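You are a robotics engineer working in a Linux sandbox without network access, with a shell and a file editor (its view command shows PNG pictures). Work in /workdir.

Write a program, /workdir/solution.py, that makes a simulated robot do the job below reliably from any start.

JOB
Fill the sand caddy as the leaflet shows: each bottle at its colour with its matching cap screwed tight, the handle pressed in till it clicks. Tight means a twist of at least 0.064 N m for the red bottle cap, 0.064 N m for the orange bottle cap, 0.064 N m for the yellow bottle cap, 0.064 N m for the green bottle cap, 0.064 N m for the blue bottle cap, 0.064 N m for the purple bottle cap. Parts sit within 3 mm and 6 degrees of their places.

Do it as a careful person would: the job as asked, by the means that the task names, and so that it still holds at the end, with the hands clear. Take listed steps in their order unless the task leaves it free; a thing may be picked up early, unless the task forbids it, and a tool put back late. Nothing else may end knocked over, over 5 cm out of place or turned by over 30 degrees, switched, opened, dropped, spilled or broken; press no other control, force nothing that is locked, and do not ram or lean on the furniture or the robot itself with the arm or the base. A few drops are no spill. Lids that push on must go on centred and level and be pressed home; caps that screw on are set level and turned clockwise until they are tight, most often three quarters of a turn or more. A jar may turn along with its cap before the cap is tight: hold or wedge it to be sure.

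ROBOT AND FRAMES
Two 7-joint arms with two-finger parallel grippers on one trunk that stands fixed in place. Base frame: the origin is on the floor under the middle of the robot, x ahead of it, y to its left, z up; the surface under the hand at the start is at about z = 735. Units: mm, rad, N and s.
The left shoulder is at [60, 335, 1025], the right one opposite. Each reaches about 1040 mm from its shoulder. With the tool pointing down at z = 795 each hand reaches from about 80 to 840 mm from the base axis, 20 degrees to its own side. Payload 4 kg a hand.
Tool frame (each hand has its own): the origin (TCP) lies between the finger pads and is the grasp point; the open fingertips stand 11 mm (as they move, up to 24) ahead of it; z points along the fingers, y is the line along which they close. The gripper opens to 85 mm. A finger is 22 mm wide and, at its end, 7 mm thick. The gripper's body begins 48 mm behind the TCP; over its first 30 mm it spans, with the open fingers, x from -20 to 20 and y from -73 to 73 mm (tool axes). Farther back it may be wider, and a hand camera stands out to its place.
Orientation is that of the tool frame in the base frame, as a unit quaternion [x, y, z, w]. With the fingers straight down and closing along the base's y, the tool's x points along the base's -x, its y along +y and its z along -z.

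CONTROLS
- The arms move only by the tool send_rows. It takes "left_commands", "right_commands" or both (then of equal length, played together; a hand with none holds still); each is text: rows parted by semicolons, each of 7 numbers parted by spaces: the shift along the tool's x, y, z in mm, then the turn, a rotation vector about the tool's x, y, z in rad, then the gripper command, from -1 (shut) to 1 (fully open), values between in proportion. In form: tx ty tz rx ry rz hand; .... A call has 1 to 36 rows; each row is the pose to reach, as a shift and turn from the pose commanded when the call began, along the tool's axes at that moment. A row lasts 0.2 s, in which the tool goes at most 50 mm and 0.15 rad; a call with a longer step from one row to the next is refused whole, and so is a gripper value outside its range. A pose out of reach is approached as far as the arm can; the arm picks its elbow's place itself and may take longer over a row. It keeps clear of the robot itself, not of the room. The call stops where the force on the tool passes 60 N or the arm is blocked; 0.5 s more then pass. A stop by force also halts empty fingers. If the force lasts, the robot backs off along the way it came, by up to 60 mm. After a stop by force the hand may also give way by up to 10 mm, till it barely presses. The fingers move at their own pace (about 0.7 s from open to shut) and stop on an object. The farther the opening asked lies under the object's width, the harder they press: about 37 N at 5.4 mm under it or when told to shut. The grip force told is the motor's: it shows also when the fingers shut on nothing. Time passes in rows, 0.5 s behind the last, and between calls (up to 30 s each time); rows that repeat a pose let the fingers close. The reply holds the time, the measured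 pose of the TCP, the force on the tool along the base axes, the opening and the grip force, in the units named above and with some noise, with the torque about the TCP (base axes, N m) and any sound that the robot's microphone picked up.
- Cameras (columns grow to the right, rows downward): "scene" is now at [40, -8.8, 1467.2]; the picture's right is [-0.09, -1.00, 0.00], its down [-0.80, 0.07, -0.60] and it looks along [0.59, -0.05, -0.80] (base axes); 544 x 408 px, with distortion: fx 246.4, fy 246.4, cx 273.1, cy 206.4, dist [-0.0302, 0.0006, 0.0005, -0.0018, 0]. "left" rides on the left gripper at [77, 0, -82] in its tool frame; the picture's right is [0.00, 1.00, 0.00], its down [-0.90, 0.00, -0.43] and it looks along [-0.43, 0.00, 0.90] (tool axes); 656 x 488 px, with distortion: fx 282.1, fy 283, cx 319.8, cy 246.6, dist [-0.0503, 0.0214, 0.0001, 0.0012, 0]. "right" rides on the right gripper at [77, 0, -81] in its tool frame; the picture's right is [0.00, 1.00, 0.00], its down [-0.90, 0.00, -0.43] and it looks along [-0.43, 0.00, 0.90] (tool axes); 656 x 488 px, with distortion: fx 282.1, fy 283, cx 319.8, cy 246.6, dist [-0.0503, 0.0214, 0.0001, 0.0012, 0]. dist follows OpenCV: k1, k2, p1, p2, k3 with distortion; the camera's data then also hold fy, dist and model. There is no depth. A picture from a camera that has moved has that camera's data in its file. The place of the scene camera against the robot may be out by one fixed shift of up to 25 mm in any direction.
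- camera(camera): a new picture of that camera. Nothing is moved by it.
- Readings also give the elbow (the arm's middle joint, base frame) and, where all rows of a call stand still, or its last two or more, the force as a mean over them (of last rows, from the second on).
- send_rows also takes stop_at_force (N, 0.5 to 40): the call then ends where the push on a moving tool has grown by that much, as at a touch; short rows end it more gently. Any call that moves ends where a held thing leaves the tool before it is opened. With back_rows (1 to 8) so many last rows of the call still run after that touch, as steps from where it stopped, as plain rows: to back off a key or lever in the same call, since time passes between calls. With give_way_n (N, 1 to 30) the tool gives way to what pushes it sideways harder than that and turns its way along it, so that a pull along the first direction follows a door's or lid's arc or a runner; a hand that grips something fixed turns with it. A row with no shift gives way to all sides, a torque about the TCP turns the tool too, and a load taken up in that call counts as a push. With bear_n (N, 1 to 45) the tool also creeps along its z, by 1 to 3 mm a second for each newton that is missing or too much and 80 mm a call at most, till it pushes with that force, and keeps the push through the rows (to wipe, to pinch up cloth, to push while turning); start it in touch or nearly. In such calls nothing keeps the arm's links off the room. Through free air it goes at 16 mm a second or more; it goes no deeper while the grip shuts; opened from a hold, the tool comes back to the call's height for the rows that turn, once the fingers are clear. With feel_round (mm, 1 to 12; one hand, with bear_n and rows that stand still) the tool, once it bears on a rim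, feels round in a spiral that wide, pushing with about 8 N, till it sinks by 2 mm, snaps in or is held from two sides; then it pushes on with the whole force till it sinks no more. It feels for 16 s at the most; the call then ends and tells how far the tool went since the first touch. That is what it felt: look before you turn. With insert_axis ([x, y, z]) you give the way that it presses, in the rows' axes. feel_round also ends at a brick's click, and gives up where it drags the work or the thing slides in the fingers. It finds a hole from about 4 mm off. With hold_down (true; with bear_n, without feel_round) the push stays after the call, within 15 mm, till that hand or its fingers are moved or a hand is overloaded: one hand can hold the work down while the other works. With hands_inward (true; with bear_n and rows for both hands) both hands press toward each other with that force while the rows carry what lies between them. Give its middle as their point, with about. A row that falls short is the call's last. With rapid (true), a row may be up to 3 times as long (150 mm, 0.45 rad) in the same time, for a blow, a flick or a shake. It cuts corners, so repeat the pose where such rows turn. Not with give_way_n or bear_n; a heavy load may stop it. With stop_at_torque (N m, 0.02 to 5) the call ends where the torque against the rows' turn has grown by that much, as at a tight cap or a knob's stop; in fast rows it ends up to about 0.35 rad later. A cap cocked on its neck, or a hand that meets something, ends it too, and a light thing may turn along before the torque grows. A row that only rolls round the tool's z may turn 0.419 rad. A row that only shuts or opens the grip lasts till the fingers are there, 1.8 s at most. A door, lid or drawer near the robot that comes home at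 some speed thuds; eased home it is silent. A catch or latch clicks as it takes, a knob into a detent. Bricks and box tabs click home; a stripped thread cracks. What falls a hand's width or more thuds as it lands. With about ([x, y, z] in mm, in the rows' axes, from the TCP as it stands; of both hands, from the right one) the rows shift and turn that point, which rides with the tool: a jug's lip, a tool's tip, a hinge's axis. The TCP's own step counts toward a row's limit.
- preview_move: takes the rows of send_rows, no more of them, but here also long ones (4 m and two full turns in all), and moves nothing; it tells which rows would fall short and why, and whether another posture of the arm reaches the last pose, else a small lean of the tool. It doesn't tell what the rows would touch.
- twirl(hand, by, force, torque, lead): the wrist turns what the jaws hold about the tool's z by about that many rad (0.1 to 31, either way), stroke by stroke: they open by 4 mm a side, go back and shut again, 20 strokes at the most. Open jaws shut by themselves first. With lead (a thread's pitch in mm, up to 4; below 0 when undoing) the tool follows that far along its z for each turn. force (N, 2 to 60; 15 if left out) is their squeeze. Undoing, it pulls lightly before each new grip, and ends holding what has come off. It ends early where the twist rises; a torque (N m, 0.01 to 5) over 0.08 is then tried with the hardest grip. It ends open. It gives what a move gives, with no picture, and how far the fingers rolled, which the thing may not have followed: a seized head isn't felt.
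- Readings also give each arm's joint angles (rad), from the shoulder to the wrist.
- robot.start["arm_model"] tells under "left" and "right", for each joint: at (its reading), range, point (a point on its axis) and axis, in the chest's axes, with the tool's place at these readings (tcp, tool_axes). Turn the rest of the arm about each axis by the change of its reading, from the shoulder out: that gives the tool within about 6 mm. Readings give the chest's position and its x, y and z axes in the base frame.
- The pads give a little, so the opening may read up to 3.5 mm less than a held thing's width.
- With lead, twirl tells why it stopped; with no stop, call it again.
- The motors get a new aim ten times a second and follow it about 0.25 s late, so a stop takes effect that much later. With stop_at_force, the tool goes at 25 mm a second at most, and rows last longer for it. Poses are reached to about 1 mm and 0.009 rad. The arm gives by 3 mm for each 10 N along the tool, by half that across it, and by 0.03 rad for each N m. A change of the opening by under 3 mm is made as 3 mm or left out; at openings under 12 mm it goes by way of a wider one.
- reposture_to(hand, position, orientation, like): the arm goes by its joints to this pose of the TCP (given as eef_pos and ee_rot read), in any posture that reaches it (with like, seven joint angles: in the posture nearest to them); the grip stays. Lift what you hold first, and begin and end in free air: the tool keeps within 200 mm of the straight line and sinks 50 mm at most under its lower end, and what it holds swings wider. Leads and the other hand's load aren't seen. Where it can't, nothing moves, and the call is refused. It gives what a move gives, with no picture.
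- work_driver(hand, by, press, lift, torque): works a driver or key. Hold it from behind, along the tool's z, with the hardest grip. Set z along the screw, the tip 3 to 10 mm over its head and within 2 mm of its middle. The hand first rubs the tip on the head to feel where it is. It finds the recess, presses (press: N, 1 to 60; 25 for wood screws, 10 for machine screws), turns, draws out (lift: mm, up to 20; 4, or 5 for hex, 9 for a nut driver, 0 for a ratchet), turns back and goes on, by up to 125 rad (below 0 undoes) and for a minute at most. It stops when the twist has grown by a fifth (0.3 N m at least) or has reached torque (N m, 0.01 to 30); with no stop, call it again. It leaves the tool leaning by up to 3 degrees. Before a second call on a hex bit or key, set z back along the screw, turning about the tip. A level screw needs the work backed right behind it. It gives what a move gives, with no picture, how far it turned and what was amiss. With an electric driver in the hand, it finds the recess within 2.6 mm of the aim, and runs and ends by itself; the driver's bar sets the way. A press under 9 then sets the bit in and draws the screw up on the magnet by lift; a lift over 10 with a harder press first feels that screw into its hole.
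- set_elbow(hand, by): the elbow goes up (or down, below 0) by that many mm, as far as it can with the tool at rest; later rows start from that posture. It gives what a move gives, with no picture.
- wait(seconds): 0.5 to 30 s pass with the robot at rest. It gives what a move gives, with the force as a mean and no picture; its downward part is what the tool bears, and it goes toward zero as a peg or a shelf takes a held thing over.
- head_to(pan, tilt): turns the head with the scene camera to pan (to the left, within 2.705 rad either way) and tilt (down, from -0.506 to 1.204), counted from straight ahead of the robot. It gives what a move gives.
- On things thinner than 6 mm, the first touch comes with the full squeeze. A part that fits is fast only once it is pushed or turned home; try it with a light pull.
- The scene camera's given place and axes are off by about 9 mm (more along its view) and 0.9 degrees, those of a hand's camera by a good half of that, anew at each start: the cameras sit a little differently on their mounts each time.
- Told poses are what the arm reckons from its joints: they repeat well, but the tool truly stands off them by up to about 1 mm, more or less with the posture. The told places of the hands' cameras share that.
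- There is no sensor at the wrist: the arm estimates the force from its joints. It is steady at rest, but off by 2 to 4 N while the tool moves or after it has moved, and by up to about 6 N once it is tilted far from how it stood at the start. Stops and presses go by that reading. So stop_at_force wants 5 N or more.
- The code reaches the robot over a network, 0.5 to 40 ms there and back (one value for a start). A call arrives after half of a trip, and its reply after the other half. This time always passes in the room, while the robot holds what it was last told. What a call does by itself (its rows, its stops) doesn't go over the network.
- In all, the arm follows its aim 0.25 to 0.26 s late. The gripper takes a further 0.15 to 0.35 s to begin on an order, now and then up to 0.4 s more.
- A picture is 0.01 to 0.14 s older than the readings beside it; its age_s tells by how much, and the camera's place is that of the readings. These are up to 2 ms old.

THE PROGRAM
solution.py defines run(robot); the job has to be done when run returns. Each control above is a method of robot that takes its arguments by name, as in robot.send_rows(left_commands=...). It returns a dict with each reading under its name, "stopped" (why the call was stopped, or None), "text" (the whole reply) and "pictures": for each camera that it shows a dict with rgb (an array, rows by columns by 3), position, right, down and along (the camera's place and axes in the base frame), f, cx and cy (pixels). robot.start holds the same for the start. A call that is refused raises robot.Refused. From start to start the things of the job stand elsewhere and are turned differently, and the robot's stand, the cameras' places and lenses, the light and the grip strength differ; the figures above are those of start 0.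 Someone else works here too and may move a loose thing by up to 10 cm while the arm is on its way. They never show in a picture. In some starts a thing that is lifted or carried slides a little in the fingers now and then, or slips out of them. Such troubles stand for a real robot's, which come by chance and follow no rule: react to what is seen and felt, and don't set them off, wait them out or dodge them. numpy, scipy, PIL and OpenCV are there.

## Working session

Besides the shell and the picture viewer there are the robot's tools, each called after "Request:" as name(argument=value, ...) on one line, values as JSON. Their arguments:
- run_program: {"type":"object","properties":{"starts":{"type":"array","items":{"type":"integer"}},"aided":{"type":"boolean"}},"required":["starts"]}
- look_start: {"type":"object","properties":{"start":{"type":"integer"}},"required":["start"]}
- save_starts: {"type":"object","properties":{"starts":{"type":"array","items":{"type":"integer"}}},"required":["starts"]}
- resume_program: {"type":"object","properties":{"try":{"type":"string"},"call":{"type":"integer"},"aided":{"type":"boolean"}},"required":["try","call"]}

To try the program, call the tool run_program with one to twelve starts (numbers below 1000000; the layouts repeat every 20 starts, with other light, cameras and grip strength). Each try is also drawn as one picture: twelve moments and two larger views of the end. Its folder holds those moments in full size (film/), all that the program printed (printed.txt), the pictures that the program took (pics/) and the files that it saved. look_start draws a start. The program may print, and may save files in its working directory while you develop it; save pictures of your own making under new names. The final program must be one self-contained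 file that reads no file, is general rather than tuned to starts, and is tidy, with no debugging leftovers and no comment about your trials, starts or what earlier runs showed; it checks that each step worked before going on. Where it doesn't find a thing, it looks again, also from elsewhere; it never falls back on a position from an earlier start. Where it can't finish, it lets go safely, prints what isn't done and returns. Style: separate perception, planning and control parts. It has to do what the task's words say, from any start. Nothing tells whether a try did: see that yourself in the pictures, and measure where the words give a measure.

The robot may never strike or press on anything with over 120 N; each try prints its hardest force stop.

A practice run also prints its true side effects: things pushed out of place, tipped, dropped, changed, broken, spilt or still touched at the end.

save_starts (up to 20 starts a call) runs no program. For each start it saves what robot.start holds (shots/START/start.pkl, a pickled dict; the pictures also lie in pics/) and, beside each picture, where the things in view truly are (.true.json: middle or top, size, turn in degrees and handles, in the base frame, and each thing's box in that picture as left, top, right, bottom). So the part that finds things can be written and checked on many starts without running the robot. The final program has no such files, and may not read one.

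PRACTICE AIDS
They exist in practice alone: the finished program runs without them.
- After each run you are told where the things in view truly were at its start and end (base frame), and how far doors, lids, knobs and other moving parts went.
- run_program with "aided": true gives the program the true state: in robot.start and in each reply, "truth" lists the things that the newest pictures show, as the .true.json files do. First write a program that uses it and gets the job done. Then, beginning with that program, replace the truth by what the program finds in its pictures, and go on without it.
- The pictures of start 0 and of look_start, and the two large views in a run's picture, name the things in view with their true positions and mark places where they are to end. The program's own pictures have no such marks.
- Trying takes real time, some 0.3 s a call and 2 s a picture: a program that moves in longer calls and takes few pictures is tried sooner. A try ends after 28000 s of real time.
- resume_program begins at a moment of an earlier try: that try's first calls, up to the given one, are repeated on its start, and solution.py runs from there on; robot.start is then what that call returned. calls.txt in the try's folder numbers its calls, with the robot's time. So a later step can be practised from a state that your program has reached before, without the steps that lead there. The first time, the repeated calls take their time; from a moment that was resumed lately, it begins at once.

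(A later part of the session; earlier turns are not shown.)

```bash
cd /workdir; cat src/a_geom.py src/b_parts.py src/b_things.py
```

```text
import collections
import contextlib
import functools
import itertools

import cv2
import numpy as np
from scipy.optimize import least_squares, linear_sum_assignment
from scipy.spatial import ConvexHull
from scipy.spatial.transform import Rotation

# ======================================================================
# Geometry. Poses are 4x4 matrices; lengths are mm, angles rad.
# ======================================================================

X, Y, Z = np.eye(3)


def pose(position=(0, 0, 0), rotation=None):
    result = np.eye(4)
    result[:3, 3] = position
    if rotation is not None:
        result[:3, :3] = rotation
    return result


def rot(vector):
    return cv2.Rodrigues(np.asarray(vector, float))[0]


def rotvec(matrix):
    return Rotation.from_matrix(matrix[:3, :3]).as_rotvec()


def shift(x=0.0, y=0.0, z=0.0):
    return pose((x, y, z))


def turn(axis, angle):
    return pose(rotation=rot(np.asarray(axis, float) * angle))


def inverse(frame):
    return pose(-frame[:3, :3].T @ frame[:3, 3], frame[:3, :3].T)


def apply(frame, points):
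    return np.asarray(points, float) @ frame[:3, :3].T + frame[:3, 3]


def unit(vectors):
    vectors = np.asarray(vectors, float)
    return vectors / np.maximum(np.linalg.norm(vectors, axis=-1, keepdims=True), 1e-9)


def heading(frame):
    return float(np.arctan2(frame[1, 0], frame[0, 0]))


def wrap(angle, period=2 * np.pi):
    return (angle + period / 2) % period - period / 2


def tilt(frame):
    """How far a frame's z leans from the plumb line, whichever way up it is."""
    return float(np.arccos(min(1.0, abs(frame[2, 2]))))


def angle_between(a, b):
    return float(np.arccos(np.clip(unit(a) @ unit(b), -1, 1)))


def swing(a, b):
    """The smallest rotation that takes direction a to direction b."""
    axis = np.cross(unit(a), unit(b))
    if np.linalg.norm(axis) < 1e-9:
        axis = np.cross(a, X if abs(unit(a)[0]) < 0.9 else Y)
    return rot(unit(axis) * angle_between(a, b))


def blend(a, b, share):
    return pose(a[:3, 3] + share * (b[:3, 3] - a[:3, 3]),
                a[:3, :3] @ rot(share * rotvec(inverse(a) @ b)))


def block(xs, ys, zs, bevel=0.0):
    """Corner points of a box between the given bounds, its edges rounded by bevel."""
    low, high = np.array([xs, ys, zs], float).T
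    signs = np.array(list(itertools.product((-1, 1), repeat=3)))
    corners = (low + high) / 2 + signs * ((high - low) / 2 - bevel)
    if not bevel:
        return corners
    ways = unit([w for w in itertools.product((0, 1), repeat=3) if any(w)])
    return (corners[:, None] + bevel * signs[:, None] * ways).reshape(-1, 3)


def ring(radius, z=0.0, x=0.0, y=0.0, count=24):
    angles = np.arange(count) * 2 * np.pi / count
    radius = radius * (1 + (np.pi / count) ** 2 / 3)
    return np.c_[x + radius * np.cos(angles), y + radius * np.sin(angles), np.full(count, z)]


def lathe(*profile, count=24):
    """Points of a solid of revolution about z, from (radius, height) pairs."""
    return np.vstack([ring(radius, z, count=count) for radius, z in profile])


def rectangle(x, y, half_x, half_y, z):
    return np.array([[x + a * half_x, y + b * half_y, z] for a, b in ((-1, -1), (1, -1), (1, 1), (-1, 1))])


def along_line(a, b, spacing):
    count = max(1, int(round(np.linalg.norm(b - a) / spacing)))
    return a + ((np.arange(count) + 0.5) / count)[:, None] * (b - a)


class Solid:
    """A convex piece of a thing: its bounding planes and points spread over its edges and faces."""

    def __init__(self, points, colour=None, spacing=3.0, crease=0.9):
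        hull = ConvexHull(points)
        self.colour = colour
        self.corners = hull.points[hull.vertices]
        _, first = np.unique(hull.equations.round(4), axis=0, return_index=True)
        self.planes = hull.equations[first]
        self.low, self.high = self.corners.min(0), self.corners.max(0)
        edges, faces = [], []
        for i, (triangle, neighbours) in enumerate(zip(hull.simplices, hull.neighbors)):
            normal = hull.equations[i, :3]
            for k, j in enumerate(neighbours):
                bend = angle_between(normal, hull.equations[j, :3])
                if j > i and bend > 1e-3:
                    a, b = hull.points[np.delete(triangle, k)]
                    spots = along_line(a, b, spacing)
                    rest = [*unit(b - a), *normal, *hull.equations[j, :3], bend > crease,
                            np.linalg.norm(b - a) / len(spots)]
                    edges += [[*spot, *rest] for spot in spots]
            a, b, c = hull.points[triangle]
            faces.append([*a, *b, *c, *normal, np.linalg.norm(np.cross(b - a, c - a)) / 2])
        self.edges = np.array(edges)
        faces = np.array(faces)
        area = np.cumsum(faces[:, 12])
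        index = np.arange(max(12, int(area[-1] / (2.5 * spacing ** 2)))) + 0.5
        chosen = faces[np.searchsorted(area, index / len(index) * area[-1])]
        u, v = np.sqrt(index * 0.7548777 % 1)[:, None], (index * 0.5698403 % 1)[:, None]
        self.skin = (1 - u) * chosen[:, 0:3] + u * (1 - v) * chosen[:, 3:6] + u * v * chosen[:, 6:9]
        self.skin_normals = chosen[:, 9:12]

    def distance(self, points):
        """Distance of points from the piece, below zero inside it; too small near its corners."""
        return (points @ self.planes[:, :3].T + self.planes[:, 3]).max(-1)

    def hides(self, eye, points, margin):
        """Which sight lines from eye to the points pass through the piece, grown by margin."""
        start = self.planes[:, :3] @ eye + self.planes[:, 3] - margin
        rate = (points - eye) @ self.planes[:, :3].T
        cut = -start / np.where(np.abs(rate) < 1e-9, 1e-9, rate)
        enter = np.where(rate < 0, cut, 0).max(1)
        leave = np.where(rate >= 0, cut, 1).min(1)
        return enter < leave


def mark(outline, normal=Z, spacing=3.0):
    """Edge points along a closed outline that is drawn on, or cut into, a face."""
    rows = []
    for a, b in zip(outline, np.roll(outline, -1, axis=0)):
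        spots = along_line(a, b, spacing)
        rest = [*unit(b - a), *normal, *normal, True, np.linalg.norm(b - a) / len(spots)]
        rows += [[*spot, *rest] for spot in spots]
    return np.array(rows)


class Shape:
    """A rigid thing's form: convex solids, with marks and coloured patches on them."""

    def __init__(self, solids, marks=(), patches=()):
        self.solids = solids
        self.edges = np.vstack([solid.edges for solid in solids] + list(marks))
        self.corners = np.vstack([solid.corners for solid in solids])
        self.centre = (self.corners.max(0) + self.corners.min(0)) / 2
        self.radius = np.linalg.norm(self.corners - self.centre, axis=1).max()
        self.hull = np.vstack([solid.skin for solid in solids] + [solid.edges[::3, 0:3] for solid in solids])
        self.core = np.vstack([solid.skin - 2.5 * solid.skin_normals for solid in solids])
        self.paint = {}
        faces = [(solid.colour, solid.skin, solid.skin_normals) for solid in solids if solid.colour]
        for colour, points, normals in faces + [(colour, points, points * 0 + Z) for colour, points in patches]:
            bare = np.c_[points, normals][self.distance(points + 0.5 * normals) > 0]
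            self.paint[colour] = np.vstack([self.paint.get(colour, np.zeros((0, 6))), bare])

    def distance(self, points):
        return np.min([solid.distance(points) for solid in self.solids], axis=0)

    def hides(self, eye, points, margin):
        return np.any([solid.hides(eye, points, margin) for solid in self.solids], axis=0)

    def resting(self, rotation):
        """The pose in which the shape, so turned, touches the plane z = 0."""
        return shift(z=-apply(rotation, self.corners)[:, 2].min()) @ rotation

    def outline(self, eye):
        """Points, directions and lengths of the edges that show from eye, in the thing's frame."""
        sight = unit(eye - self.edges[:, 0:3])
        first = (sight * self.edges[:, 6:9]).sum(1)
        second = (sight * self.edges[:, 9:12]).sum(1)
        shown = (first * second < 0) | ((self.edges[:, 12] > 0) & (np.minimum(first, second) > 0.12))
        edges = self.edges[shown]
        edges = edges[~self.hides(eye, edges[:, 0:3] + 0.3 * sight[shown], -0.05)]
        return edges[:, 0:3], edges[:, 3:6], edges[:, 13]


def overlap(shape, frame, others):
    """The share of a shape's body that lies inside other things."""
    inside = np.zeros(len(shape.core), bool)
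    for other, place in others:
        relative = inverse(place) @ frame
        if np.linalg.norm(apply(relative, shape.centre) - other.centre) < shape.radius + other.radius:
            inside |= other.distance(apply(relative, shape.core)) < 0
    return inside.mean()


# ======================================================================
# The parts of the kit and the hand. Each thing's origin is the middle of its foot.
# ======================================================================

TABLE_Z = 735.0
BOARD = 9.0
RACK_FLOOR = 750.0
CADDY_TOP = 28.0
POCKETS = {"red": (-66, 52), "orange": (0, 52), "yellow": (66, 52),
           "green": (-66, -52), "blue": (0, -52), "purple": (66, -52)}


def on_table(frame):
    return pose((*frame[:2, 3], TABLE_Z), rot(Z * heading(frame)))


def caddy_shape():
    marks = [mark(ring(6.1, CADDY_TOP, -66, count=12)), mark(rectangle(0, 0, 8.6, 8.6, CADDY_TOP)),
             mark(ring(4.9, CADDY_TOP, 52, count=12)), mark(ring(4.9, CADDY_TOP, 86, count=12))]
    marks += [mark(rectangle(x, y, 19, 19, CADDY_TOP), spacing=5) for x, y in POCKETS.values()]
    tabs = [(colour, along_line(*rectangle(x, 76 * np.sign(y), 14, 0, CADDY_TOP)[:2], 7)) for colour, (x, y) in POCKETS.items()]
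    strips = [("wood", along_line(*rectangle(0, y, 90, 0, CADDY_TOP)[:2], 30)) for y in (-21, 21)]
    return Shape([Solid(block((-100, 100), (-81, 81), (0, CADDY_TOP)), None, 5)], marks, tabs + strips)


def bottle_shape():
    shoulder = np.maximum(block((-17, 17), (-17, 17), (48, 59.5), 3.8), (-17, -17, 52))
    return Shape([Solid(block((-16.2, 16.2), (-16.2, 16.2), (0, 52)), "sand"), Solid(shoulder, "white"),
                  Solid(lathe((10.6, 59.5), (10.6, 75.5)), "white")], [mark(ring(9.4, 75.5))])


def cap_shape(colour):
    return Shape([Solid(lathe((14.3, 0), (14.3, 18)), colour)], [mark(ring(12, 0), -Z)])


def funnel_shape():
    return Shape([Solid(lathe((4, 0), (4, 31), count=12), "white"),
                  Solid(lathe((5, 30), (20, 50), (20, 64)), "white")], [mark(ring(18, 64))])


def spoon_shape():
    bowl = lathe(*[(8.7 * np.cos(t), 87 + 14 * np.sin(t)) for t in np.linspace(-1.5, 1.5, 9)]) * (1, 0.3, 1)
    return Shape([Solid(lathe((3, 0), (3, 76), count=12), "pink"), Solid(bowl, "pink", 2, np.pi)])


def brush_shape():
    return Shape([Solid(lathe((3, 0), (3, 70), count=12), "teal"),
                  Solid(lathe((3.4, 70), (3.4, 84), count=12)),
                  Solid(lathe((3.4, 84), (5.3, 94), (5, 104), count=12), "black")])


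def handle_shape():
    return Shape([Solid(block((-7, 7), (-7, 7), (0, 19)), "wood"),
                  Solid(block((-9.6, 9.6), (-9.6, 9.6), (18.6, 107)), "wood"),
                  Solid(block((-27.3, 27.3), (-9.2, 9.2), (106.3, 123.2), 2.7), "wood")])


def bottle_board_shape():
    return Shape([Solid(block((-115, 115), (-85, 85), (0, BOARD)), "wood", 8)])


def parts_board_shape():
    """The board for the small parts, with the rack along its back."""
    top = BOARD + 25
    marks = [mark(ring(5.4, top, 75, 75, count=12)), mark(rectangle(75, -72, 8.3, 8.3, top))]
    return Shape([Solid(block((-115, 115), (-100, 100), (0, BOARD)), "wood", 8),
                  Solid(block((60, 90), (-95, 95), (BOARD, top)), "wood", 6)], marks)


def leaflet_shape():
    """The leaflet leans back; its foot is its front edge. Its panels and its plan of the caddy serve as marks."""
    sheet = shift(z=4) @ turn(Y, -np.pi / 3)
    lines = [rectangle(95.5, 0, 87.5, 201, 0), rectangle(95.5, 0, 87.5, 67, 0), rectangle(95.5, 0, 0.01, 201, 0),
             rectangle(45, -134, 34, 42, 0)]
    patches = [("wood", [(x, y, 0) for x in (31, 59) for y in range(-170, -95, 12)]),
               ("white", [(x, y, 0) for x in (31, 59) for y in (-190, -78, 85, 185)])]
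    return Shape([Solid(apply(sheet, block((0, 320), (-210.6, 210.6), (-3, 0))), None, 12)],
                 [mark(apply(sheet, line), sheet[:3, 2], 12) for line in lines],
                 [(colour, apply(sheet, points)) for colour, points in patches])


def tip_reach(opening):
    """How far the fingertips stand ahead of the TCP."""
    return float(np.sqrt(57.5 ** 2 - (opening / 2 - 5.7) ** 2)) - 33.0


def finger_parts(opening):
    """Corner points of the pads, the links and the palm at an opening, in the tool's frame."""
    y, tip = opening / 2, tip_reach(opening)
    crank = 0.8 * (1 - opening / 85)
    knuckle = (30.6 + 31.5 * np.cos(crank) + 4.1 * np.sin(crank), -83.5 + 31.5 * np.sin(crank) - 4.1 * np.cos(crank))

    def bar(half_width, radius, *joints):
        return [(x, a + radius * np.cos(t), b + radius * np.sin(t))
                for x in (-half_width, half_width) for a, b in joints for t in np.arange(8) * np.pi / 4]

    inner, outer = (y + 7.5, tip - 44.5), (y + 25.5, tip - 51)
    pad = [(x, y + a, tip + b) for x in (-11, 11) for a, b in ((0, 0), (7, 0), (12, -20), (14, -38), (0, -38))]
    parts = [pad, bar(13.5, 6, inner, outer), bar(19.5, 6.5, inner, (13.2, -77.5)),
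             bar(13.5, 6.5, outer, knuckle, (30.6, -83.5))]
    palm = block((-20, 20), (-38, 38), (-103, -66))
    return [np.array(part) * (1, side, 1) for part in parts for side in (1, -1)] + [palm]


@functools.lru_cache(32)
def hand_shape(opening):
    """The gripper with its camera and the wrist behind it, for a whole number of mm of opening."""
    camera = np.vstack([block((62, 96), (-17, 17), (-116, -83)), block((30, 35), (-6, 6), (-126, -114))])
    bulk = [lathe((38, -102), (46, -300), count=12), camera, block((30, 76), (-46, 46), (-173, -131)),
            block((-53, -19), (-19, 19), (-119, -83))]
    return Shape([Solid(part, spacing=4) for part in finger_parts(opening)] + [Solid(part, spacing=8) for part in bulk])


# A way to hold a thing: the tool's pose in the thing's frame, the width between the pads, and how poor a choice it is.
Hold = collections.namedtuple("Hold", "tool width cost")


def holds(point, width, depth, leans, cost=0.0, closing=Y, coming=-Z):
    """Holds on a point that lies depth ahead of the TCP, with the tool leaning about its closing line by degrees."""
    axes = np.array([np.cross(closing, coming), closing, coming]).T
    return [Hold(pose(point, axes) @ turn(Y, np.radians(lean)) @ shift(z=-depth), width, cost)
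            for lean in sorted({*leans, *(-lean for lean in leans)}, key=abs)]


def levelled(frame):
    """The pose rolled about its own z so that its y lies level."""
    x, y, _ = (np.cross(Z, frame[:3, 2]) if tilt(frame) > 0.3 else Y) @ frame[:3, :3]
    return frame @ turn(Z, np.arctan2(-x, y))


def any_heading(rotation):
    return [(turn(Z, (k - 0.5) * np.pi / 2) @ rotation, np.pi / 2) for k in range(4)]


class Thing:
    """A thing on the table: what is known of it beforehand, and where it is thought to be.

    rests are the ways it can lie, each with the range of headings to try; it looks and serves the same after
    each of `turns` equal turns about its z. The first of its holds is the one from straight above.
    goal is its pose in the caddy, reached by going down by depth; set in lightly, it may stay short of that by slack.
    """

    def __init__(self, name, shape, rests, turns=1, ways=(), goal=None, depth=0.0, slack=2.5):
        self.name, self.shape, self.rests, self.holds = name, shape, rests, ways
        self.twins = [turn(Z, 2 * np.pi * k / turns) for k in range(turns)]
        self.goal, self.depth, self.slack = goal, depth, slack
        self.frame = self.last_place = None
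        self.placed = False

    def lose(self, place=None):
        """Forget the pose, but not whereabouts the thing was."""
        if place is not None or self.frame is not None:
            self.last_place = self.frame[:3, 3] if place is None else place
        self.frame, self.placed = None, False

    def askew(self, place):
        """Whether the thing leans or, unless it is round, is turned by more than half of what its place allows."""
        turned = 0 if len(self.twins) > 4 else wrap(heading(inverse(place) @ self.frame), 2 * np.pi / len(self.twins))
        return tilt(self.frame) > 0.045 or abs(turned) > 0.07

    def move_to(self, frame):
        """Take a new pose; a round thing is rolled so that its y lies level."""
        self.frame = levelled(frame) if len(self.twins) > 4 else frame


class Bottle(Thing):
    def __init__(self, colour, shape):
        ways = (holds((0, 0, 46), 34, 16, (0, 10, 20, 30)) + holds((0, 0, 44), 34, 10, (40, 50, 60), 0.1) +
                holds((0, 0, 34), 34, 12, (60, 75, 90, 105), 0.1) + holds((0, 0, 19), 34, 14, (75, 90, 105, 120), 0.1))
        super().__init__(f"{colour} bottle", shape, [(np.eye(4), np.pi / 2)] + any_heading(turn(X, np.pi / 2)), 4, ways,
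                         shift(*POCKETS[colour], 7), 21)
        self.colour = colour
        self.votes = None


class Cap(Thing):
    """SET_ON and TIGHT are heights over the bottle's foot; rolled is how far the fingers have turned it since it was set on."""

    SET_ON, TIGHT, PITCH, TORQUE = 67.4, 61.3, 3.0, 0.09

    def __init__(self, bottle):
        ways = (holds((0, 0, 9), 28.6, 18, (0,)) + holds((0, 0, 10), 28.6, 18.5, (12, 24), 0.1) + holds((0, 0, 11), 28.6, 21, (40,), 0.3) +
                holds((0, 0, 9), 28.6, 18, (90, 140, 155, 180), 0.1))
        rests = [(np.eye(4), 0), (turn(Y, np.pi), 0), (turn(Y, np.pi / 2), np.pi)]
        super().__init__(f"{bottle.colour} cap", cap_shape(bottle.colour), rests, 24, ways,
                         bottle.goal @ shift(z=self.SET_ON), 8, 4)
        self.bottle = bottle
        self.rolled = 0.0


def rod_holds(closing):
    """Holds with the very fingertips on the rod of the brush or the spoon, which also serve where it lies flat."""
    return (holds((0, 0, 60), 6, 22.5, (45, 60, 75, 90), 0.4, closing) +
            holds((0, 0, 28), 6, 22.5, (60, 75, 90, 105), 0.2, closing) + holds((0, 0, 28), 6, 23.5, (90,), 1.2, closing))


def brush():
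    ways = holds((0, 0, 62), 6.8, 8, (0, 10, 20, 30)) + rod_holds(Y)
    return Thing("brush", brush_shape(), [(np.eye(4), 0)] + any_heading(turn(X, np.pi / 2)), 24, ways, shift(86, 0, 6), 22)


class Spoon(Thing):
    def __init__(self):
        ways = holds((0, 0, 76), 6, 8, (0, 10, 20, 30)) + holds((0, 0, 87), 17.4, 14, (0, 10, 20, 30), 0.4, X)
        super().__init__("spoon", spoon_shape(), [(np.eye(4), np.pi)] + any_heading(turn(X, np.pi / 2)), 2,
                         ways + rod_holds(X) + rod_holds(Y), shift(52, 0, 6), 22)

    def move_to(self, frame):
        """Take a new pose; where the spoon lies, its bowl lies flat."""
        self.frame = levelled(frame) @ turn(Z, np.pi / 2) if tilt(frame) > 1.2 else frame


def funnel():
    ways = (holds((0, 0, 57), 40, 13, (0, 10, 20, 30)) + holds((0, 0, 57), 40, 14, (45, 60, 75, 90, 105), 0.1) +
            holds((0, 0, 53), 40, 14, (60, 75, 90), 0.15) + holds((0, 0, 18), 8, 20, (60, 75, 90, 120, 150), 0.6) +
            holds((0, 0, 57), 40, 16, (150, 180), 0.3))
    rests = [(np.eye(4), 0), (turn(Y, np.pi), 0)] + any_heading(turn(Y, 1.1)) + any_heading(turn(Y, 1.4))
    return Thing("funnel", funnel_shape(), rests, 24, ways, shift(-66, 0, 6), 22)


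def handle():
    ways = holds((0, 0, 114), 20, 11, (0, 12, 25)) + holds((0, 0, 114), 54.6, 14, (0, 15, 30, 45, 60, 75, 90), 0.3, X)
    for height in (32, 46, 60, 74, 88):
        ways += holds((0, 0, height), 19.2, 19, (60, 75, 90, 105, 120), abs(height - 68) / 120, X)
    ways += holds((0, 0, 85), 19.2, 15, (45,), 0.3, X) + holds((0, 0, 7), 14, 19, (75, 90, 105), 0.8, X)
    ways += holds((0, 0, 50), 19.2, 14, (150, 180), 0.3)
    for closing, coming in itertools.product((Z, -Z), (Y, -Y)):
        ways += holds((22, 0, 114.7), 17, 18, (0, 15), 0.9, closing, coming)
    rests = [(np.eye(4), np.pi), (turn(X, np.pi), np.pi)] + any_heading(turn(X, np.pi / 2))
    return Thing("handle", handle_shape(), rests, 2, ways, shift(0, 0, CADDY_TOP - 18.6), 18.6, 10)
```

```bash
cd /workdir; cat src/c_view.py src/d_find.py
```

```text
# ======================================================================
# Perception
# ======================================================================

class Camera:
    """A hand camera: where it sits on the tool, and the gains that take out its colour cast."""

    def __init__(self):
        axes = np.array([[0, 1, 0], [-0.9023, 0, -0.4310], [-0.4310, 0, 0.9023]]).T
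        self.nominal = pose((77, 0, -81.5), Rotation.from_matrix(axes).as_matrix())
        self.mount = self.nominal.copy()
        self.gains = np.ones(3, np.float32)

    def balance(self, views):
        """Take the brightest of the pale surfaces for neutral."""
        pixels = np.vstack([view.rgb[:280:4, ::4].reshape(-1, 3) for view in views]).astype(np.float32)
        pixels = pixels[(pixels.max(1) < 250) & (pixels.min(1) > 40)]
        self.gains = np.ones(3, np.float32)
        for paleness in (0.35, 0.2, 0.12):
            even = pixels * self.gains
            pale = pixels[np.ptp(even, axis=1) < paleness * even.max(1)]
            if len(pale) < 200:
                break
            white = np.median(pale[pale.sum(1) >= np.percentile(pale.sum(1), 75)], axis=0)
            self.gains = (white.mean() / white).astype(np.float32)
        for view in views:
            view.image = None


class View:
    """One picture of a hand camera, with the pose and the opening of that hand."""

    def __init__(self, picture, camera, position, opening):
        self.rgb = picture["rgb"]
        self.camera = camera
        self.opening = opening
        self.lens = [picture[key] for key in ("f", "fy", "cx", "cy")] + list(picture["dist"])
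        axes = Rotation.from_matrix(np.array([picture[key] for key in ("right", "down", "along")]).T)
        self.tool = pose(position, axes.as_matrix() @ camera.nominal[:3, :3].T)
        self.image = None
        self.free = None

    @property
    def frame(self):
        return self.tool @ self.camera.mount

    @property
    def eye(self):
        return self.frame[:3, 3]

    def project(self, points):
        """Pixel places of points; those behind or far beside the camera land off the picture."""
        fx, fy, cx, cy, k1, k2, p1, p2, k3 = self.lens
        frame = self.frame
        local = (points - frame[:3, 3]) @ frame[:3, :3]
        depth = np.maximum(local[..., 2], 1.0)
        x, y = np.clip(local[..., 0] / depth, -1.6, 1.6), np.clip(local[..., 1] / depth, -1.6, 1.6)
        r2 = x * x + y * y
        stretch = 1 + r2 * (k1 + r2 * (k2 + r2 * k3))
        return np.stack([fx * (x * stretch + 2 * p1 * x * y + p2 * (r2 + 2 * x * x)) + cx,
                         fy * (y * stretch + 2 * p2 * x * y + p1 * (r2 + 2 * y * y)) + cy], -1)

    def smooth(self):
        """The picture with its cast and exposure evened out, and lightly smoothed."""
        if self.image is None:
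            level = np.percentile(self.rgb[:280:4, ::4].max(2), 60)
            even = self.rgb * (self.camera.gains * np.float32(150 / max(level, 20)))
            self.image = cv2.GaussianBlur(even, (0, 0), 0.8)
        return self.image

    def open_area(self):
        """1 where the picture isn't taken up by the camera's own hand."""
        if self.free is None:
            self.free = np.zeros(self.rgb.shape[:2], np.uint8)
            self.free[2:-2, 2:-2] = 1
            for part in finger_parts(self.opening):
                spots = self.project(apply(self.tool, part)).round().astype(np.int32)
                cv2.fillConvexPoly(self.free, cv2.convexHull(spots), 0)
            self.free = cv2.erode(self.free, np.ones((5, 5), np.uint8))
        return self.free

    def shows(self, points, screens=()):
        """Which points lie in the picture with nothing of the screens before them."""
        shown = sample(self.open_area(), self.project(points)[None], cv2.INTER_NEAREST)[0] > 0
        eye, middle = self.eye, points.mean(0)
        spread = np.linalg.norm(points - middle, axis=1).max()
        for shape, frame in screens:
            if segment_distance(apply(frame, shape.centre), eye, middle) < shape.radius + spread and shown.any():
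                back = inverse(frame)
                nearer = points[shown] + 1.5 * unit(eye - points[shown])
                shown[shown] = ~shape.hides(apply(back, eye), apply(back, nearer), 0.5)
        return shown


def sample(image, spots, method=cv2.INTER_LINEAR):
    return cv2.remap(image, spots.astype(np.float32), None, method, borderMode=cv2.BORDER_CONSTANT)


def segment_distance(point, a, b):
    share = np.clip((point - a) @ (b - a) / max((b - a) @ (b - a), 1e-9), 0, 1)
    return np.linalg.norm(a + share * (b - a) - point)


class EdgeMatch:
    """A shape's edge points in one view, each paired with the likeliest picture edge within reach (mm)."""

    def __init__(self, view, shape, frame, reach, screens=()):
        points, directions, lengths = shape.outline(apply(inverse(frame), view.eye))
        points, directions = apply(frame, points), directions @ frame[:3, :3].T
        shown = view.shows(points, screens) if len(points) else np.zeros(0, bool)
        self.points, directions, lengths = points[shown], directions[shown], lengths[shown]
        self.slopes = np.zeros((0, 3))
        self.misses = self.weights = self.contrast = self.spans = self.scales = np.zeros(0)
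        if not shown.any():
            return
        spots = view.project(self.points)
        slopes = np.stack([view.project(self.points + 0.1 * axis) - spots for axis in (X, Y, Z)], -1) / 0.1
        tangents = np.einsum("nij,nj->ni", slopes, directions)
        self.spans = np.linalg.norm(tangents, axis=1) * lengths
        tangents = unit(tangents)
        normals = tangents[:, ::-1] * (-1, 1)
        self.slopes = np.einsum("ni,nij->nj", normals, slopes)
        self.scales = np.maximum(reach * np.linalg.norm(self.slopes, axis=1), 1.6)
        extent = min(np.ceil(self.scales.max()) + 1.5, 24)
        offsets = np.arange(-extent, extent + 0.1, 0.5)
        across = spots[:, None] + offsets[:, None] * normals[:, None]
        strips = [sample(view.smooth(), across + side * tangents[:, None], cv2.INTER_CUBIC) for side in (-1.5, 0, 1.5)]
        profile = sum(strips) / 3
        level = 0.5 + profile[:, 1:-1].max(2) / 300
        steep = np.linalg.norm(profile[:, 2:] - profile[:, :-2], axis=2)
        askew = np.linalg.norm(strips[2] - strips[0], axis=2)[:, 1:-1] / 3
        clean = np.maximum(steep - askew, 0) / level
        clean *= sample(view.open_area(), across[:, 1:-1], cv2.INTER_NEAREST)
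        peaks = (steep[:, 1:-1] >= steep[:, 2:]) & (steep[:, 1:-1] > steep[:, :-2])
        nearness = np.maximum(1 - (offsets[2:-2] / self.scales[:, None]) ** 2, 0)
        merit = peaks * np.sqrt(clean[:, 1:-1]) * nearness
        rows, best = np.arange(len(spots)), merit.argmax(1) + 1
        before, at, after = steep[rows, best - 1], steep[rows, best], steep[rows, best + 1]
        self.misses = offsets[best + 1] + np.clip(0.25 * (before - after) / np.minimum(before - 2 * at + after, -1e-6), -0.5, 0.5)
        self.contrast = np.where(merit.max(1) > 0, np.clip((clean[rows, best] - 1.0) / 5.0, 0, 1), 0)
        self.weights = self.contrast * np.minimum(self.spans, 8) / 8

    def motion(self, basis):
        """How each point's place across its edge changes with a shift along and a turn about the axes of basis."""
        turning = np.cross(self.points - basis[:3, 3], self.slopes)
        return np.c_[self.slopes @ basis[:3, :3], turning @ basis[:3, :3]]

    def support(self):
        """The length of outline that lies on picture edges, and all of its length, in pixels."""
        tolerance = 0.9 + 0.4 * np.linalg.norm(self.slopes, axis=1)
        return (self.spans * self.contrast * np.exp(-(self.misses / tolerance) ** 2)).sum(), self.spans.sum()


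def robust_step(slopes, matches, pull, spread):
    """The least-squares step that brings points on their edges, held back by a prior of the given spread."""
    misses, weights, scales = (np.concatenate([getattr(match, name) for match in matches])
                               for name in ("misses", "weights", "scales"))
    step = np.zeros(slopes.shape[1])
    for tolerance in (0.8, 0.5, 0.35):
        weight = weights / (1 + ((misses - slopes @ step) / (tolerance * scales)) ** 2) ** 2
        step = np.linalg.solve((slopes.T * weight) @ slopes + np.diag(spread ** -2.0),
                               (slopes.T * weight) @ misses - pull / spread ** 2)
    return step


def twist(step):
    return pose(step[:3], rot(step[3:6]))


def fit(shape, frame, views, spread, screens=(), reaches=(4, 2.5, 1.5, 1, 1), basis=None):
    """Move a shape till its edges lie on those in the views.

    spread tells how free it is to shift along and turn about the axes of basis, by default
    the base's axes at the shape's middle.
    """
    basis = pose(apply(frame, shape.centre)) if basis is None else basis
    spread = np.maximum(np.array(spread, float), 1e-5)
    total = np.zeros(6)
    for reach in reaches:
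        current = basis @ twist(total) @ inverse(basis) @ frame
        matches = [EdgeMatch(view, shape, current, reach, screens) for view in views]
        moved = basis @ shift(*total[:3])
        total += robust_step(np.vstack([match.motion(moved) for match in matches]), matches, total, spread)
    return basis @ twist(total) @ inverse(basis) @ frame


def acquire(shape, frame, view):
    """A shape's pose as one view shows it, where that may be far off the given pose, and how well its edges fit (0 to 1)."""
    offsets = itertools.product(range(-27, 28, 9), range(-27, 28, 9), (-13, 0, 13))
    best = (0.0, frame)
    for offset in sorted(offsets, key=np.linalg.norm)[:90]:
        found = fit(shape, shift(*offset) @ frame, [view], (8, 8, 8, 0.015, 0.015, 0.04), reaches=(6, 4.5, 3, 2, 1.3, 1))
        on_edges, length = EdgeMatch(view, shape, found, 1.2).support()
        best = max(best, (on_edges / (length + 20), found), key=lambda entry: entry[0])
        if best[0] > 0.78:
            break
    return best[::-1]


def calibrate(camera, views, shape, frames):
    """Find a camera's mount from views of one shape, whose pose in each was found with the mount as it was."""
    level = (20, 20, 12, 0.03, 0.03, 0.1)
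    frames = [fit(shape, frame, [view], level, reaches=(3, 2, 1.5, 1, 1)) for view, frame in zip(views, frames)]
    seen = [inverse(view.frame) @ frame for view, frame in zip(views, frames)]
    marks = shape.corners - shape.centre

    def unpack(values):
        return camera.nominal @ twist(values[:6]), pose((*values[6:8], TABLE_Z), rot(Z * values[8]))

    def errors(values):
        mount, frame = unpack(values)
        gaps = [apply(view.tool @ mount @ relative, marks) - apply(frame, marks) for view, relative in zip(views, seen)]
        return np.r_[np.ravel(gaps), values[:3] / 8, values[3:6] / 0.012]

    first = np.r_[np.zeros(6), frames[0][:2, 3], heading(frames[0])]
    camera.mount, frame = unpack(least_squares(errors, first, loss="cauchy", x_scale=[1] * 3 + [0.01] * 3 + [1] * 2 + [0.01]).x)
    for view in views:
        view.free = None
    return frame


# Hue, its tolerance (degrees), and the ranges of saturation and brightness, in an evened-out picture.
PALETTE = {"red": (359, 13, (0.38, 1), (50, 255)), "orange": (20, 7, (0.6, 1), (60, 255)),
           "yellow": (46, 9, (0.45, 1), (60, 255)), "green": (130, 25, (0.28, 1), (40, 255)),
           "blue": (220, 16, (0.25, 1), (40, 255)), "purple": (272, 22, (0.25, 1), (40, 255)),
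           "pink": (340, 11, (0.3, 0.7), (60, 255)), "teal": (172, 16, (0.27, 1), (30, 150)),
           "wood": (33, 10, (0.27, 0.58), (50, 255)), "white": (0, 1e4, (0, 0.13), (65, 255)),
           "black": (0, 1e4, (0, 0.4), (0, 65))}
# Sand shows through glossy walls mixed with mirrored wood, so it is told by its direction from wood's chroma.
WOOD_CHROMA = (0.17, -0.3)
SAND_TINTS = {"red": 0.17, "orange": -0.63, "yellow": -1.42, "green": -2.7, "blue": 2.1, "purple": 1.22}


@functools.lru_cache(None)
def colour_table(colour):
    hue, tolerance, (dull, vivid), (dark, bright) = PALETTE[colour]
    level = np.arange(256)
    table = [np.exp(-(wrap(level * 360 / 256 - hue, 360) / tolerance) ** 4),
             np.clip(1 + np.minimum(level / 255 - dull, vivid - level / 255) / 0.1, 0, 1),
             np.clip(1 + np.minimum(level - dark, bright - level) / 20, 0, 1)]
    return np.array(table, np.float32).T.reshape(1, 256, 3).copy()


def to_hsv(image):
    dimmed = image * (255 / np.maximum(image.max(-1, keepdims=True), 255))
    return cv2.cvtColor(dimmed.clip(0, 255).astype(np.uint8), cv2.COLOR_RGB2HSV_FULL)


def likeness(hsv, colour):
    """How well each pixel fits the named colour, from 0 to 1."""
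    if colour == "sand":
        return np.max([likeness(hsv, sand) for sand in POCKETS], axis=0)
    factors = cv2.LUT(hsv, colour_table(colour))
    return factors[..., 0] * factors[..., 1] * factors[..., 2]


def seen_paint(view, frame, paint, screens):
    """The colours that a view shows at painted points, and how squarely it sees each."""
    points = apply(frame, paint[:, :3])
    facing = (unit(view.eye - points) * (paint[:, 3:] @ frame[:3, :3].T)).sum(1)
    shown = facing > 0.2
    if shown.any():
        shown[shown] = view.shows(points[shown], screens)
    if not shown.any():
        return np.zeros((0, 3), np.float32), np.zeros(0)
    return sample(view.smooth(), view.project(points[shown])[None])[0], facing[shown]


def evidence(shape, frame, views, screens=()):
    """How well the views bear out a pose, by edges and by colours (0 to 1 each), and how much outline they show (pixels)."""
    found, length = np.sum([EdgeMatch(view, shape, frame, 1.2, screens).support() for view in views], axis=0)
    fitting, count = 0.5, 1.0
    for view, (colour, paint) in itertools.product(views, shape.paint.items()):
        colours, weights = seen_paint(view, frame, paint[::1 + len(paint) // 80], [(shape, frame), *screens])
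        if len(weights):
            weights = weights ** 2 * (1 + len(paint) // 80)
            fitting += likeness(to_hsv(colours[None]), colour)[0] @ weights
            count += weights.sum()
    return found / (length + 20), fitting / count, length


def right_way_round(frame, views, screens=()):
    """A cap's pose, turned end for end if need be: its open end shows a bright rim round a dark inside."""
    doubt = 0.0
    for view, (z, outward) in itertools.product(views, ((0, -1), (18, 1))):
        facing = outward * unit(view.eye - apply(frame, (0, 0, z))) @ frame[:3, 2]
        rings = [apply(frame, ring(radius, z)) for radius in (12.8, 9.5)]
        shown = view.shows(rings[0], screens)
        if facing > 0.4 and shown.sum() > 10:
            rim, inside = (sample(view.smooth(), view.project(points[shown])[None])[0].max(1) + 5 for points in rings)
            doubt += outward * facing * (np.median(np.log(rim / inside)) - 0.22)
    return frame @ shift(z=18) @ turn(Y, np.pi) if doubt > 0 else frame


def sand_votes(frame, views, screens=()):
    """For each colour, how much the walls of a bottle at this pose speak for it."""
    wall = np.array([(16.2, y, z, 1, 0, 0) for y in (-11, -5, 0, 5, 11) for z in range(22, 50, 5)], float)
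    tints, weights = [np.zeros((0, 2))], [np.zeros(0)]
    for view, quarter in itertools.product(views, range(4)):
        colours, facing = seen_paint(view, frame @ turn(Z, quarter * np.pi / 2), wall, screens)
        colours = np.maximum(colours, 5)
        pale = (colours.min(1) > 95) & (np.ptp(colours, axis=1) < 0.2 * colours.max(1))
        tints.append(np.log(colours[:, ::2] / colours[:, 1:2]) - WOOD_CHROMA)
        weights.append(facing ** 3 * ~pale)
    tints, weights = np.vstack(tints), np.concatenate(weights)
    angles, strength = np.arctan2(tints[:, 1], tints[:, 0]), np.clip(np.linalg.norm(tints, axis=1) / 0.35, 0, 1) ** 2
    return {colour: (weights * strength) @ np.exp(-(wrap(angles - tint) / 0.45) ** 2) / (weights.sum() + 1)
            for colour, tint in SAND_TINTS.items()}


class Sweep:
    """Views laid onto level planes over a patch of the table, where shapes are looked for as seen from above."""

    def __init__(self, views, middle, half, step=2.0):
        self.views, self.step = views, step
        self.grid = np.stack(np.meshgrid(*[np.arange(m - h, m + h, step) for m, h in zip(middle, half)]), -1)
        self.layers, self.tints = {}, {}

    def layer(self, level):
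        """At one height: how edges run, as the mean over the views of a doubled angle's cosine and sine, and the views' colours."""
        if level not in self.layers:
            points = np.dstack([self.grid, np.full(self.grid.shape[:2], 4.0 * level)]).astype(np.float32)
            edges, count, pictures = np.zeros((*points.shape[:2], 2), np.float32), 0, []
            for view in self.views:
                spots = view.project(points)
                image = sample(view.smooth(), spots)
                shown = cv2.erode(sample(view.open_area(), spots, cv2.INTER_NEAREST), np.ones((3, 3), np.uint8))
                dx, dy = (cv2.Sobel(image, -1, *order, scale=1 / 8) for order in ((1, 0), (0, 1)))
                xx, yy, xy = (np.einsum("ijk,ijk->ij", a, b) for a, b in ((dx, dx), (dy, dy), (dx, dy)))
                edges += np.dstack([xx - yy, 2 * xy]) * (shown / (xx + yy + 60))[..., None]
                count = count + shown
                pictures.append((to_hsv(image), shown))
            share = 1 / np.maximum(count, min(2.5, len(self.views))).astype(np.float32)
            self.layers[level] = cv2.split(cv2.GaussianBlur(edges * share[..., None], (0, 0), 0.7)), pictures, share
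        return self.layers[level]

    def tint(self, level, colour):
        if (level, colour) not in self.tints:
            _, pictures, share = self.layer(level)
            self.tints[level, colour] = share * sum(likeness(hsv, colour) * shown for hsv, shown in pictures)
        return self.tints[level, colour]

    def response(self, points, layers, weights):
        """The weighted sum of layers, each read at a point's offset from every place of the grid."""
        rows, columns = self.grid.shape[:2]
        total = np.zeros((rows, columns), np.float32)
        for (x, y), layer, weight in zip(np.rint(points[:, :2] / self.step).astype(int).tolist(), layers, weights):
            if abs(x) < columns and abs(y) < rows and abs(weight) > 1e-3:
                part = total[max(0, -y):rows - max(0, y), max(0, -x):columns - max(0, x)]
                part += np.float32(weight) * layer[max(0, y):rows + min(0, y), max(0, x):columns + min(0, x)]
        return total

    def search(self, shape, rest, period, count):
        """The best-fitting poses of a shape that rests as given and looks the same after a turn by period."""
        rest = shift(*-apply(rest, shape.centre)[:2]) @ rest
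        points, directions, lengths = shape.outline(apply(inverse(rest), (0, 0, 4000)))
        points, directions = apply(rest, points), directions @ rest[:3, :3].T
        flat = np.flatnonzero((np.abs(directions[:, 2]) < 0.7) & (points[:, 2] > TABLE_Z - 1))
        flat = flat[np.argsort(np.arange(len(flat)) * 0.618 % 1)[:60]]
        points, lengths = points[flat], lengths[flat] / lengths[flat].sum()
        doubled = 2 * np.arctan2(directions[flat, 0], -directions[flat, 1])
        edges = [self.layer(round(z / 4))[0] for z in points[:, 2]]
        painted = [(colour, apply(rest, spot[:3]), (0.4 + rest[2, :3] @ spot[3:]) ** 2)
                   for colour, paint in shape.paint.items() for spot in paint if rest[2, :3] @ spot[3:] > -0.2]
        shares = np.cumsum([share for _, _, share in painted])
        painted = [painted[i] for i in np.searchsorted(shares, (np.arange(32) + 0.5) / 32 * shares[-1])]
        spots = np.array([spot for _, spot, _ in painted])
        tints = [self.tint(round(spot[2] / 4), colour) for colour, spot, _ in painted]
        best, best_yaw = np.full(self.grid.shape[:2], -1.0), np.zeros(self.grid.shape[:2])
        span = np.linalg.norm(points[:, :2], axis=1).max()
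        for yaw in np.linspace(0, period, max(1, int(period * span / (2.2 * self.step))), endpoint=False):
            turned = turn(Z, yaw)
            lined = sum(self.response(apply(turned, points), [edge[k] for edge in edges], lengths * wave(doubled + 2 * yaw))
                        for k, wave in enumerate((np.cos, np.sin)))
            score = (0.2 + np.maximum(lined, 0)) * (0.15 + self.response(apply(turned, spots), tints, [1 / 32] * 32))
            best_yaw[score > best] = yaw
            best = np.maximum(best, score)
        peaks = np.argwhere(best >= cv2.dilate(best, np.ones((7, 7), np.uint8)))
        peaks = sorted(map(tuple, peaks), key=lambda peak: -best[peak])[:count]
        return [(best[peak], shift(*self.grid[peak]) @ turn(Z, best_yaw[peak]) @ rest) for peak in peaks]


LEVEL = (10, 10, 0, 0, 0, 0.1)
UNCALIBRATED = (10, 10, 15, 0.01, 0.01, 0.1)
LOOSE = (8, 8, 5, 0.15, 0.15, 0.2)


def proposals(sweep, shape, rests, floors, others, tries, spread):
    """Likely poses of a shape in a sweep, each fitted to the views and rated, the best first."""
    peaks = [peak for floor in floors for rotation, period in rests
             for peak in sweep.search(shape, shift(z=floor) @ shape.resting(rotation), period, 10 + tries)]
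    peaks = sorted((peak for peak in peaks if overlap(shape, peak[1], others) < 0.4), key=lambda peak: -peak[0])
    rated, sure = [], []
    for score, frame in peaks:
        if len(rated) == tries or score < 0.3 * peaks[0][0]:
            break
        if overlap(shape, frame, sure) < 0.3:
            for _ in range(2):
                frame = fit(shape, frame, sweep.views, spread, others, sweep.step * np.array([2.4, 1.8, 1.3, 0.9, 0.6, 0.5]))
                edges, colours, _ = evidence(shape, frame, sweep.views, others)
                if not 0.2 < edges * colours < 0.56:
                    break
            rated.append((edges * colours * (overlap(shape, frame, others) < 0.33), frame))
            if rated[-1][0] > 0.56:
                sure.append((shape, frame))
    return sorted(rated, key=lambda entry: -entry[0])
```

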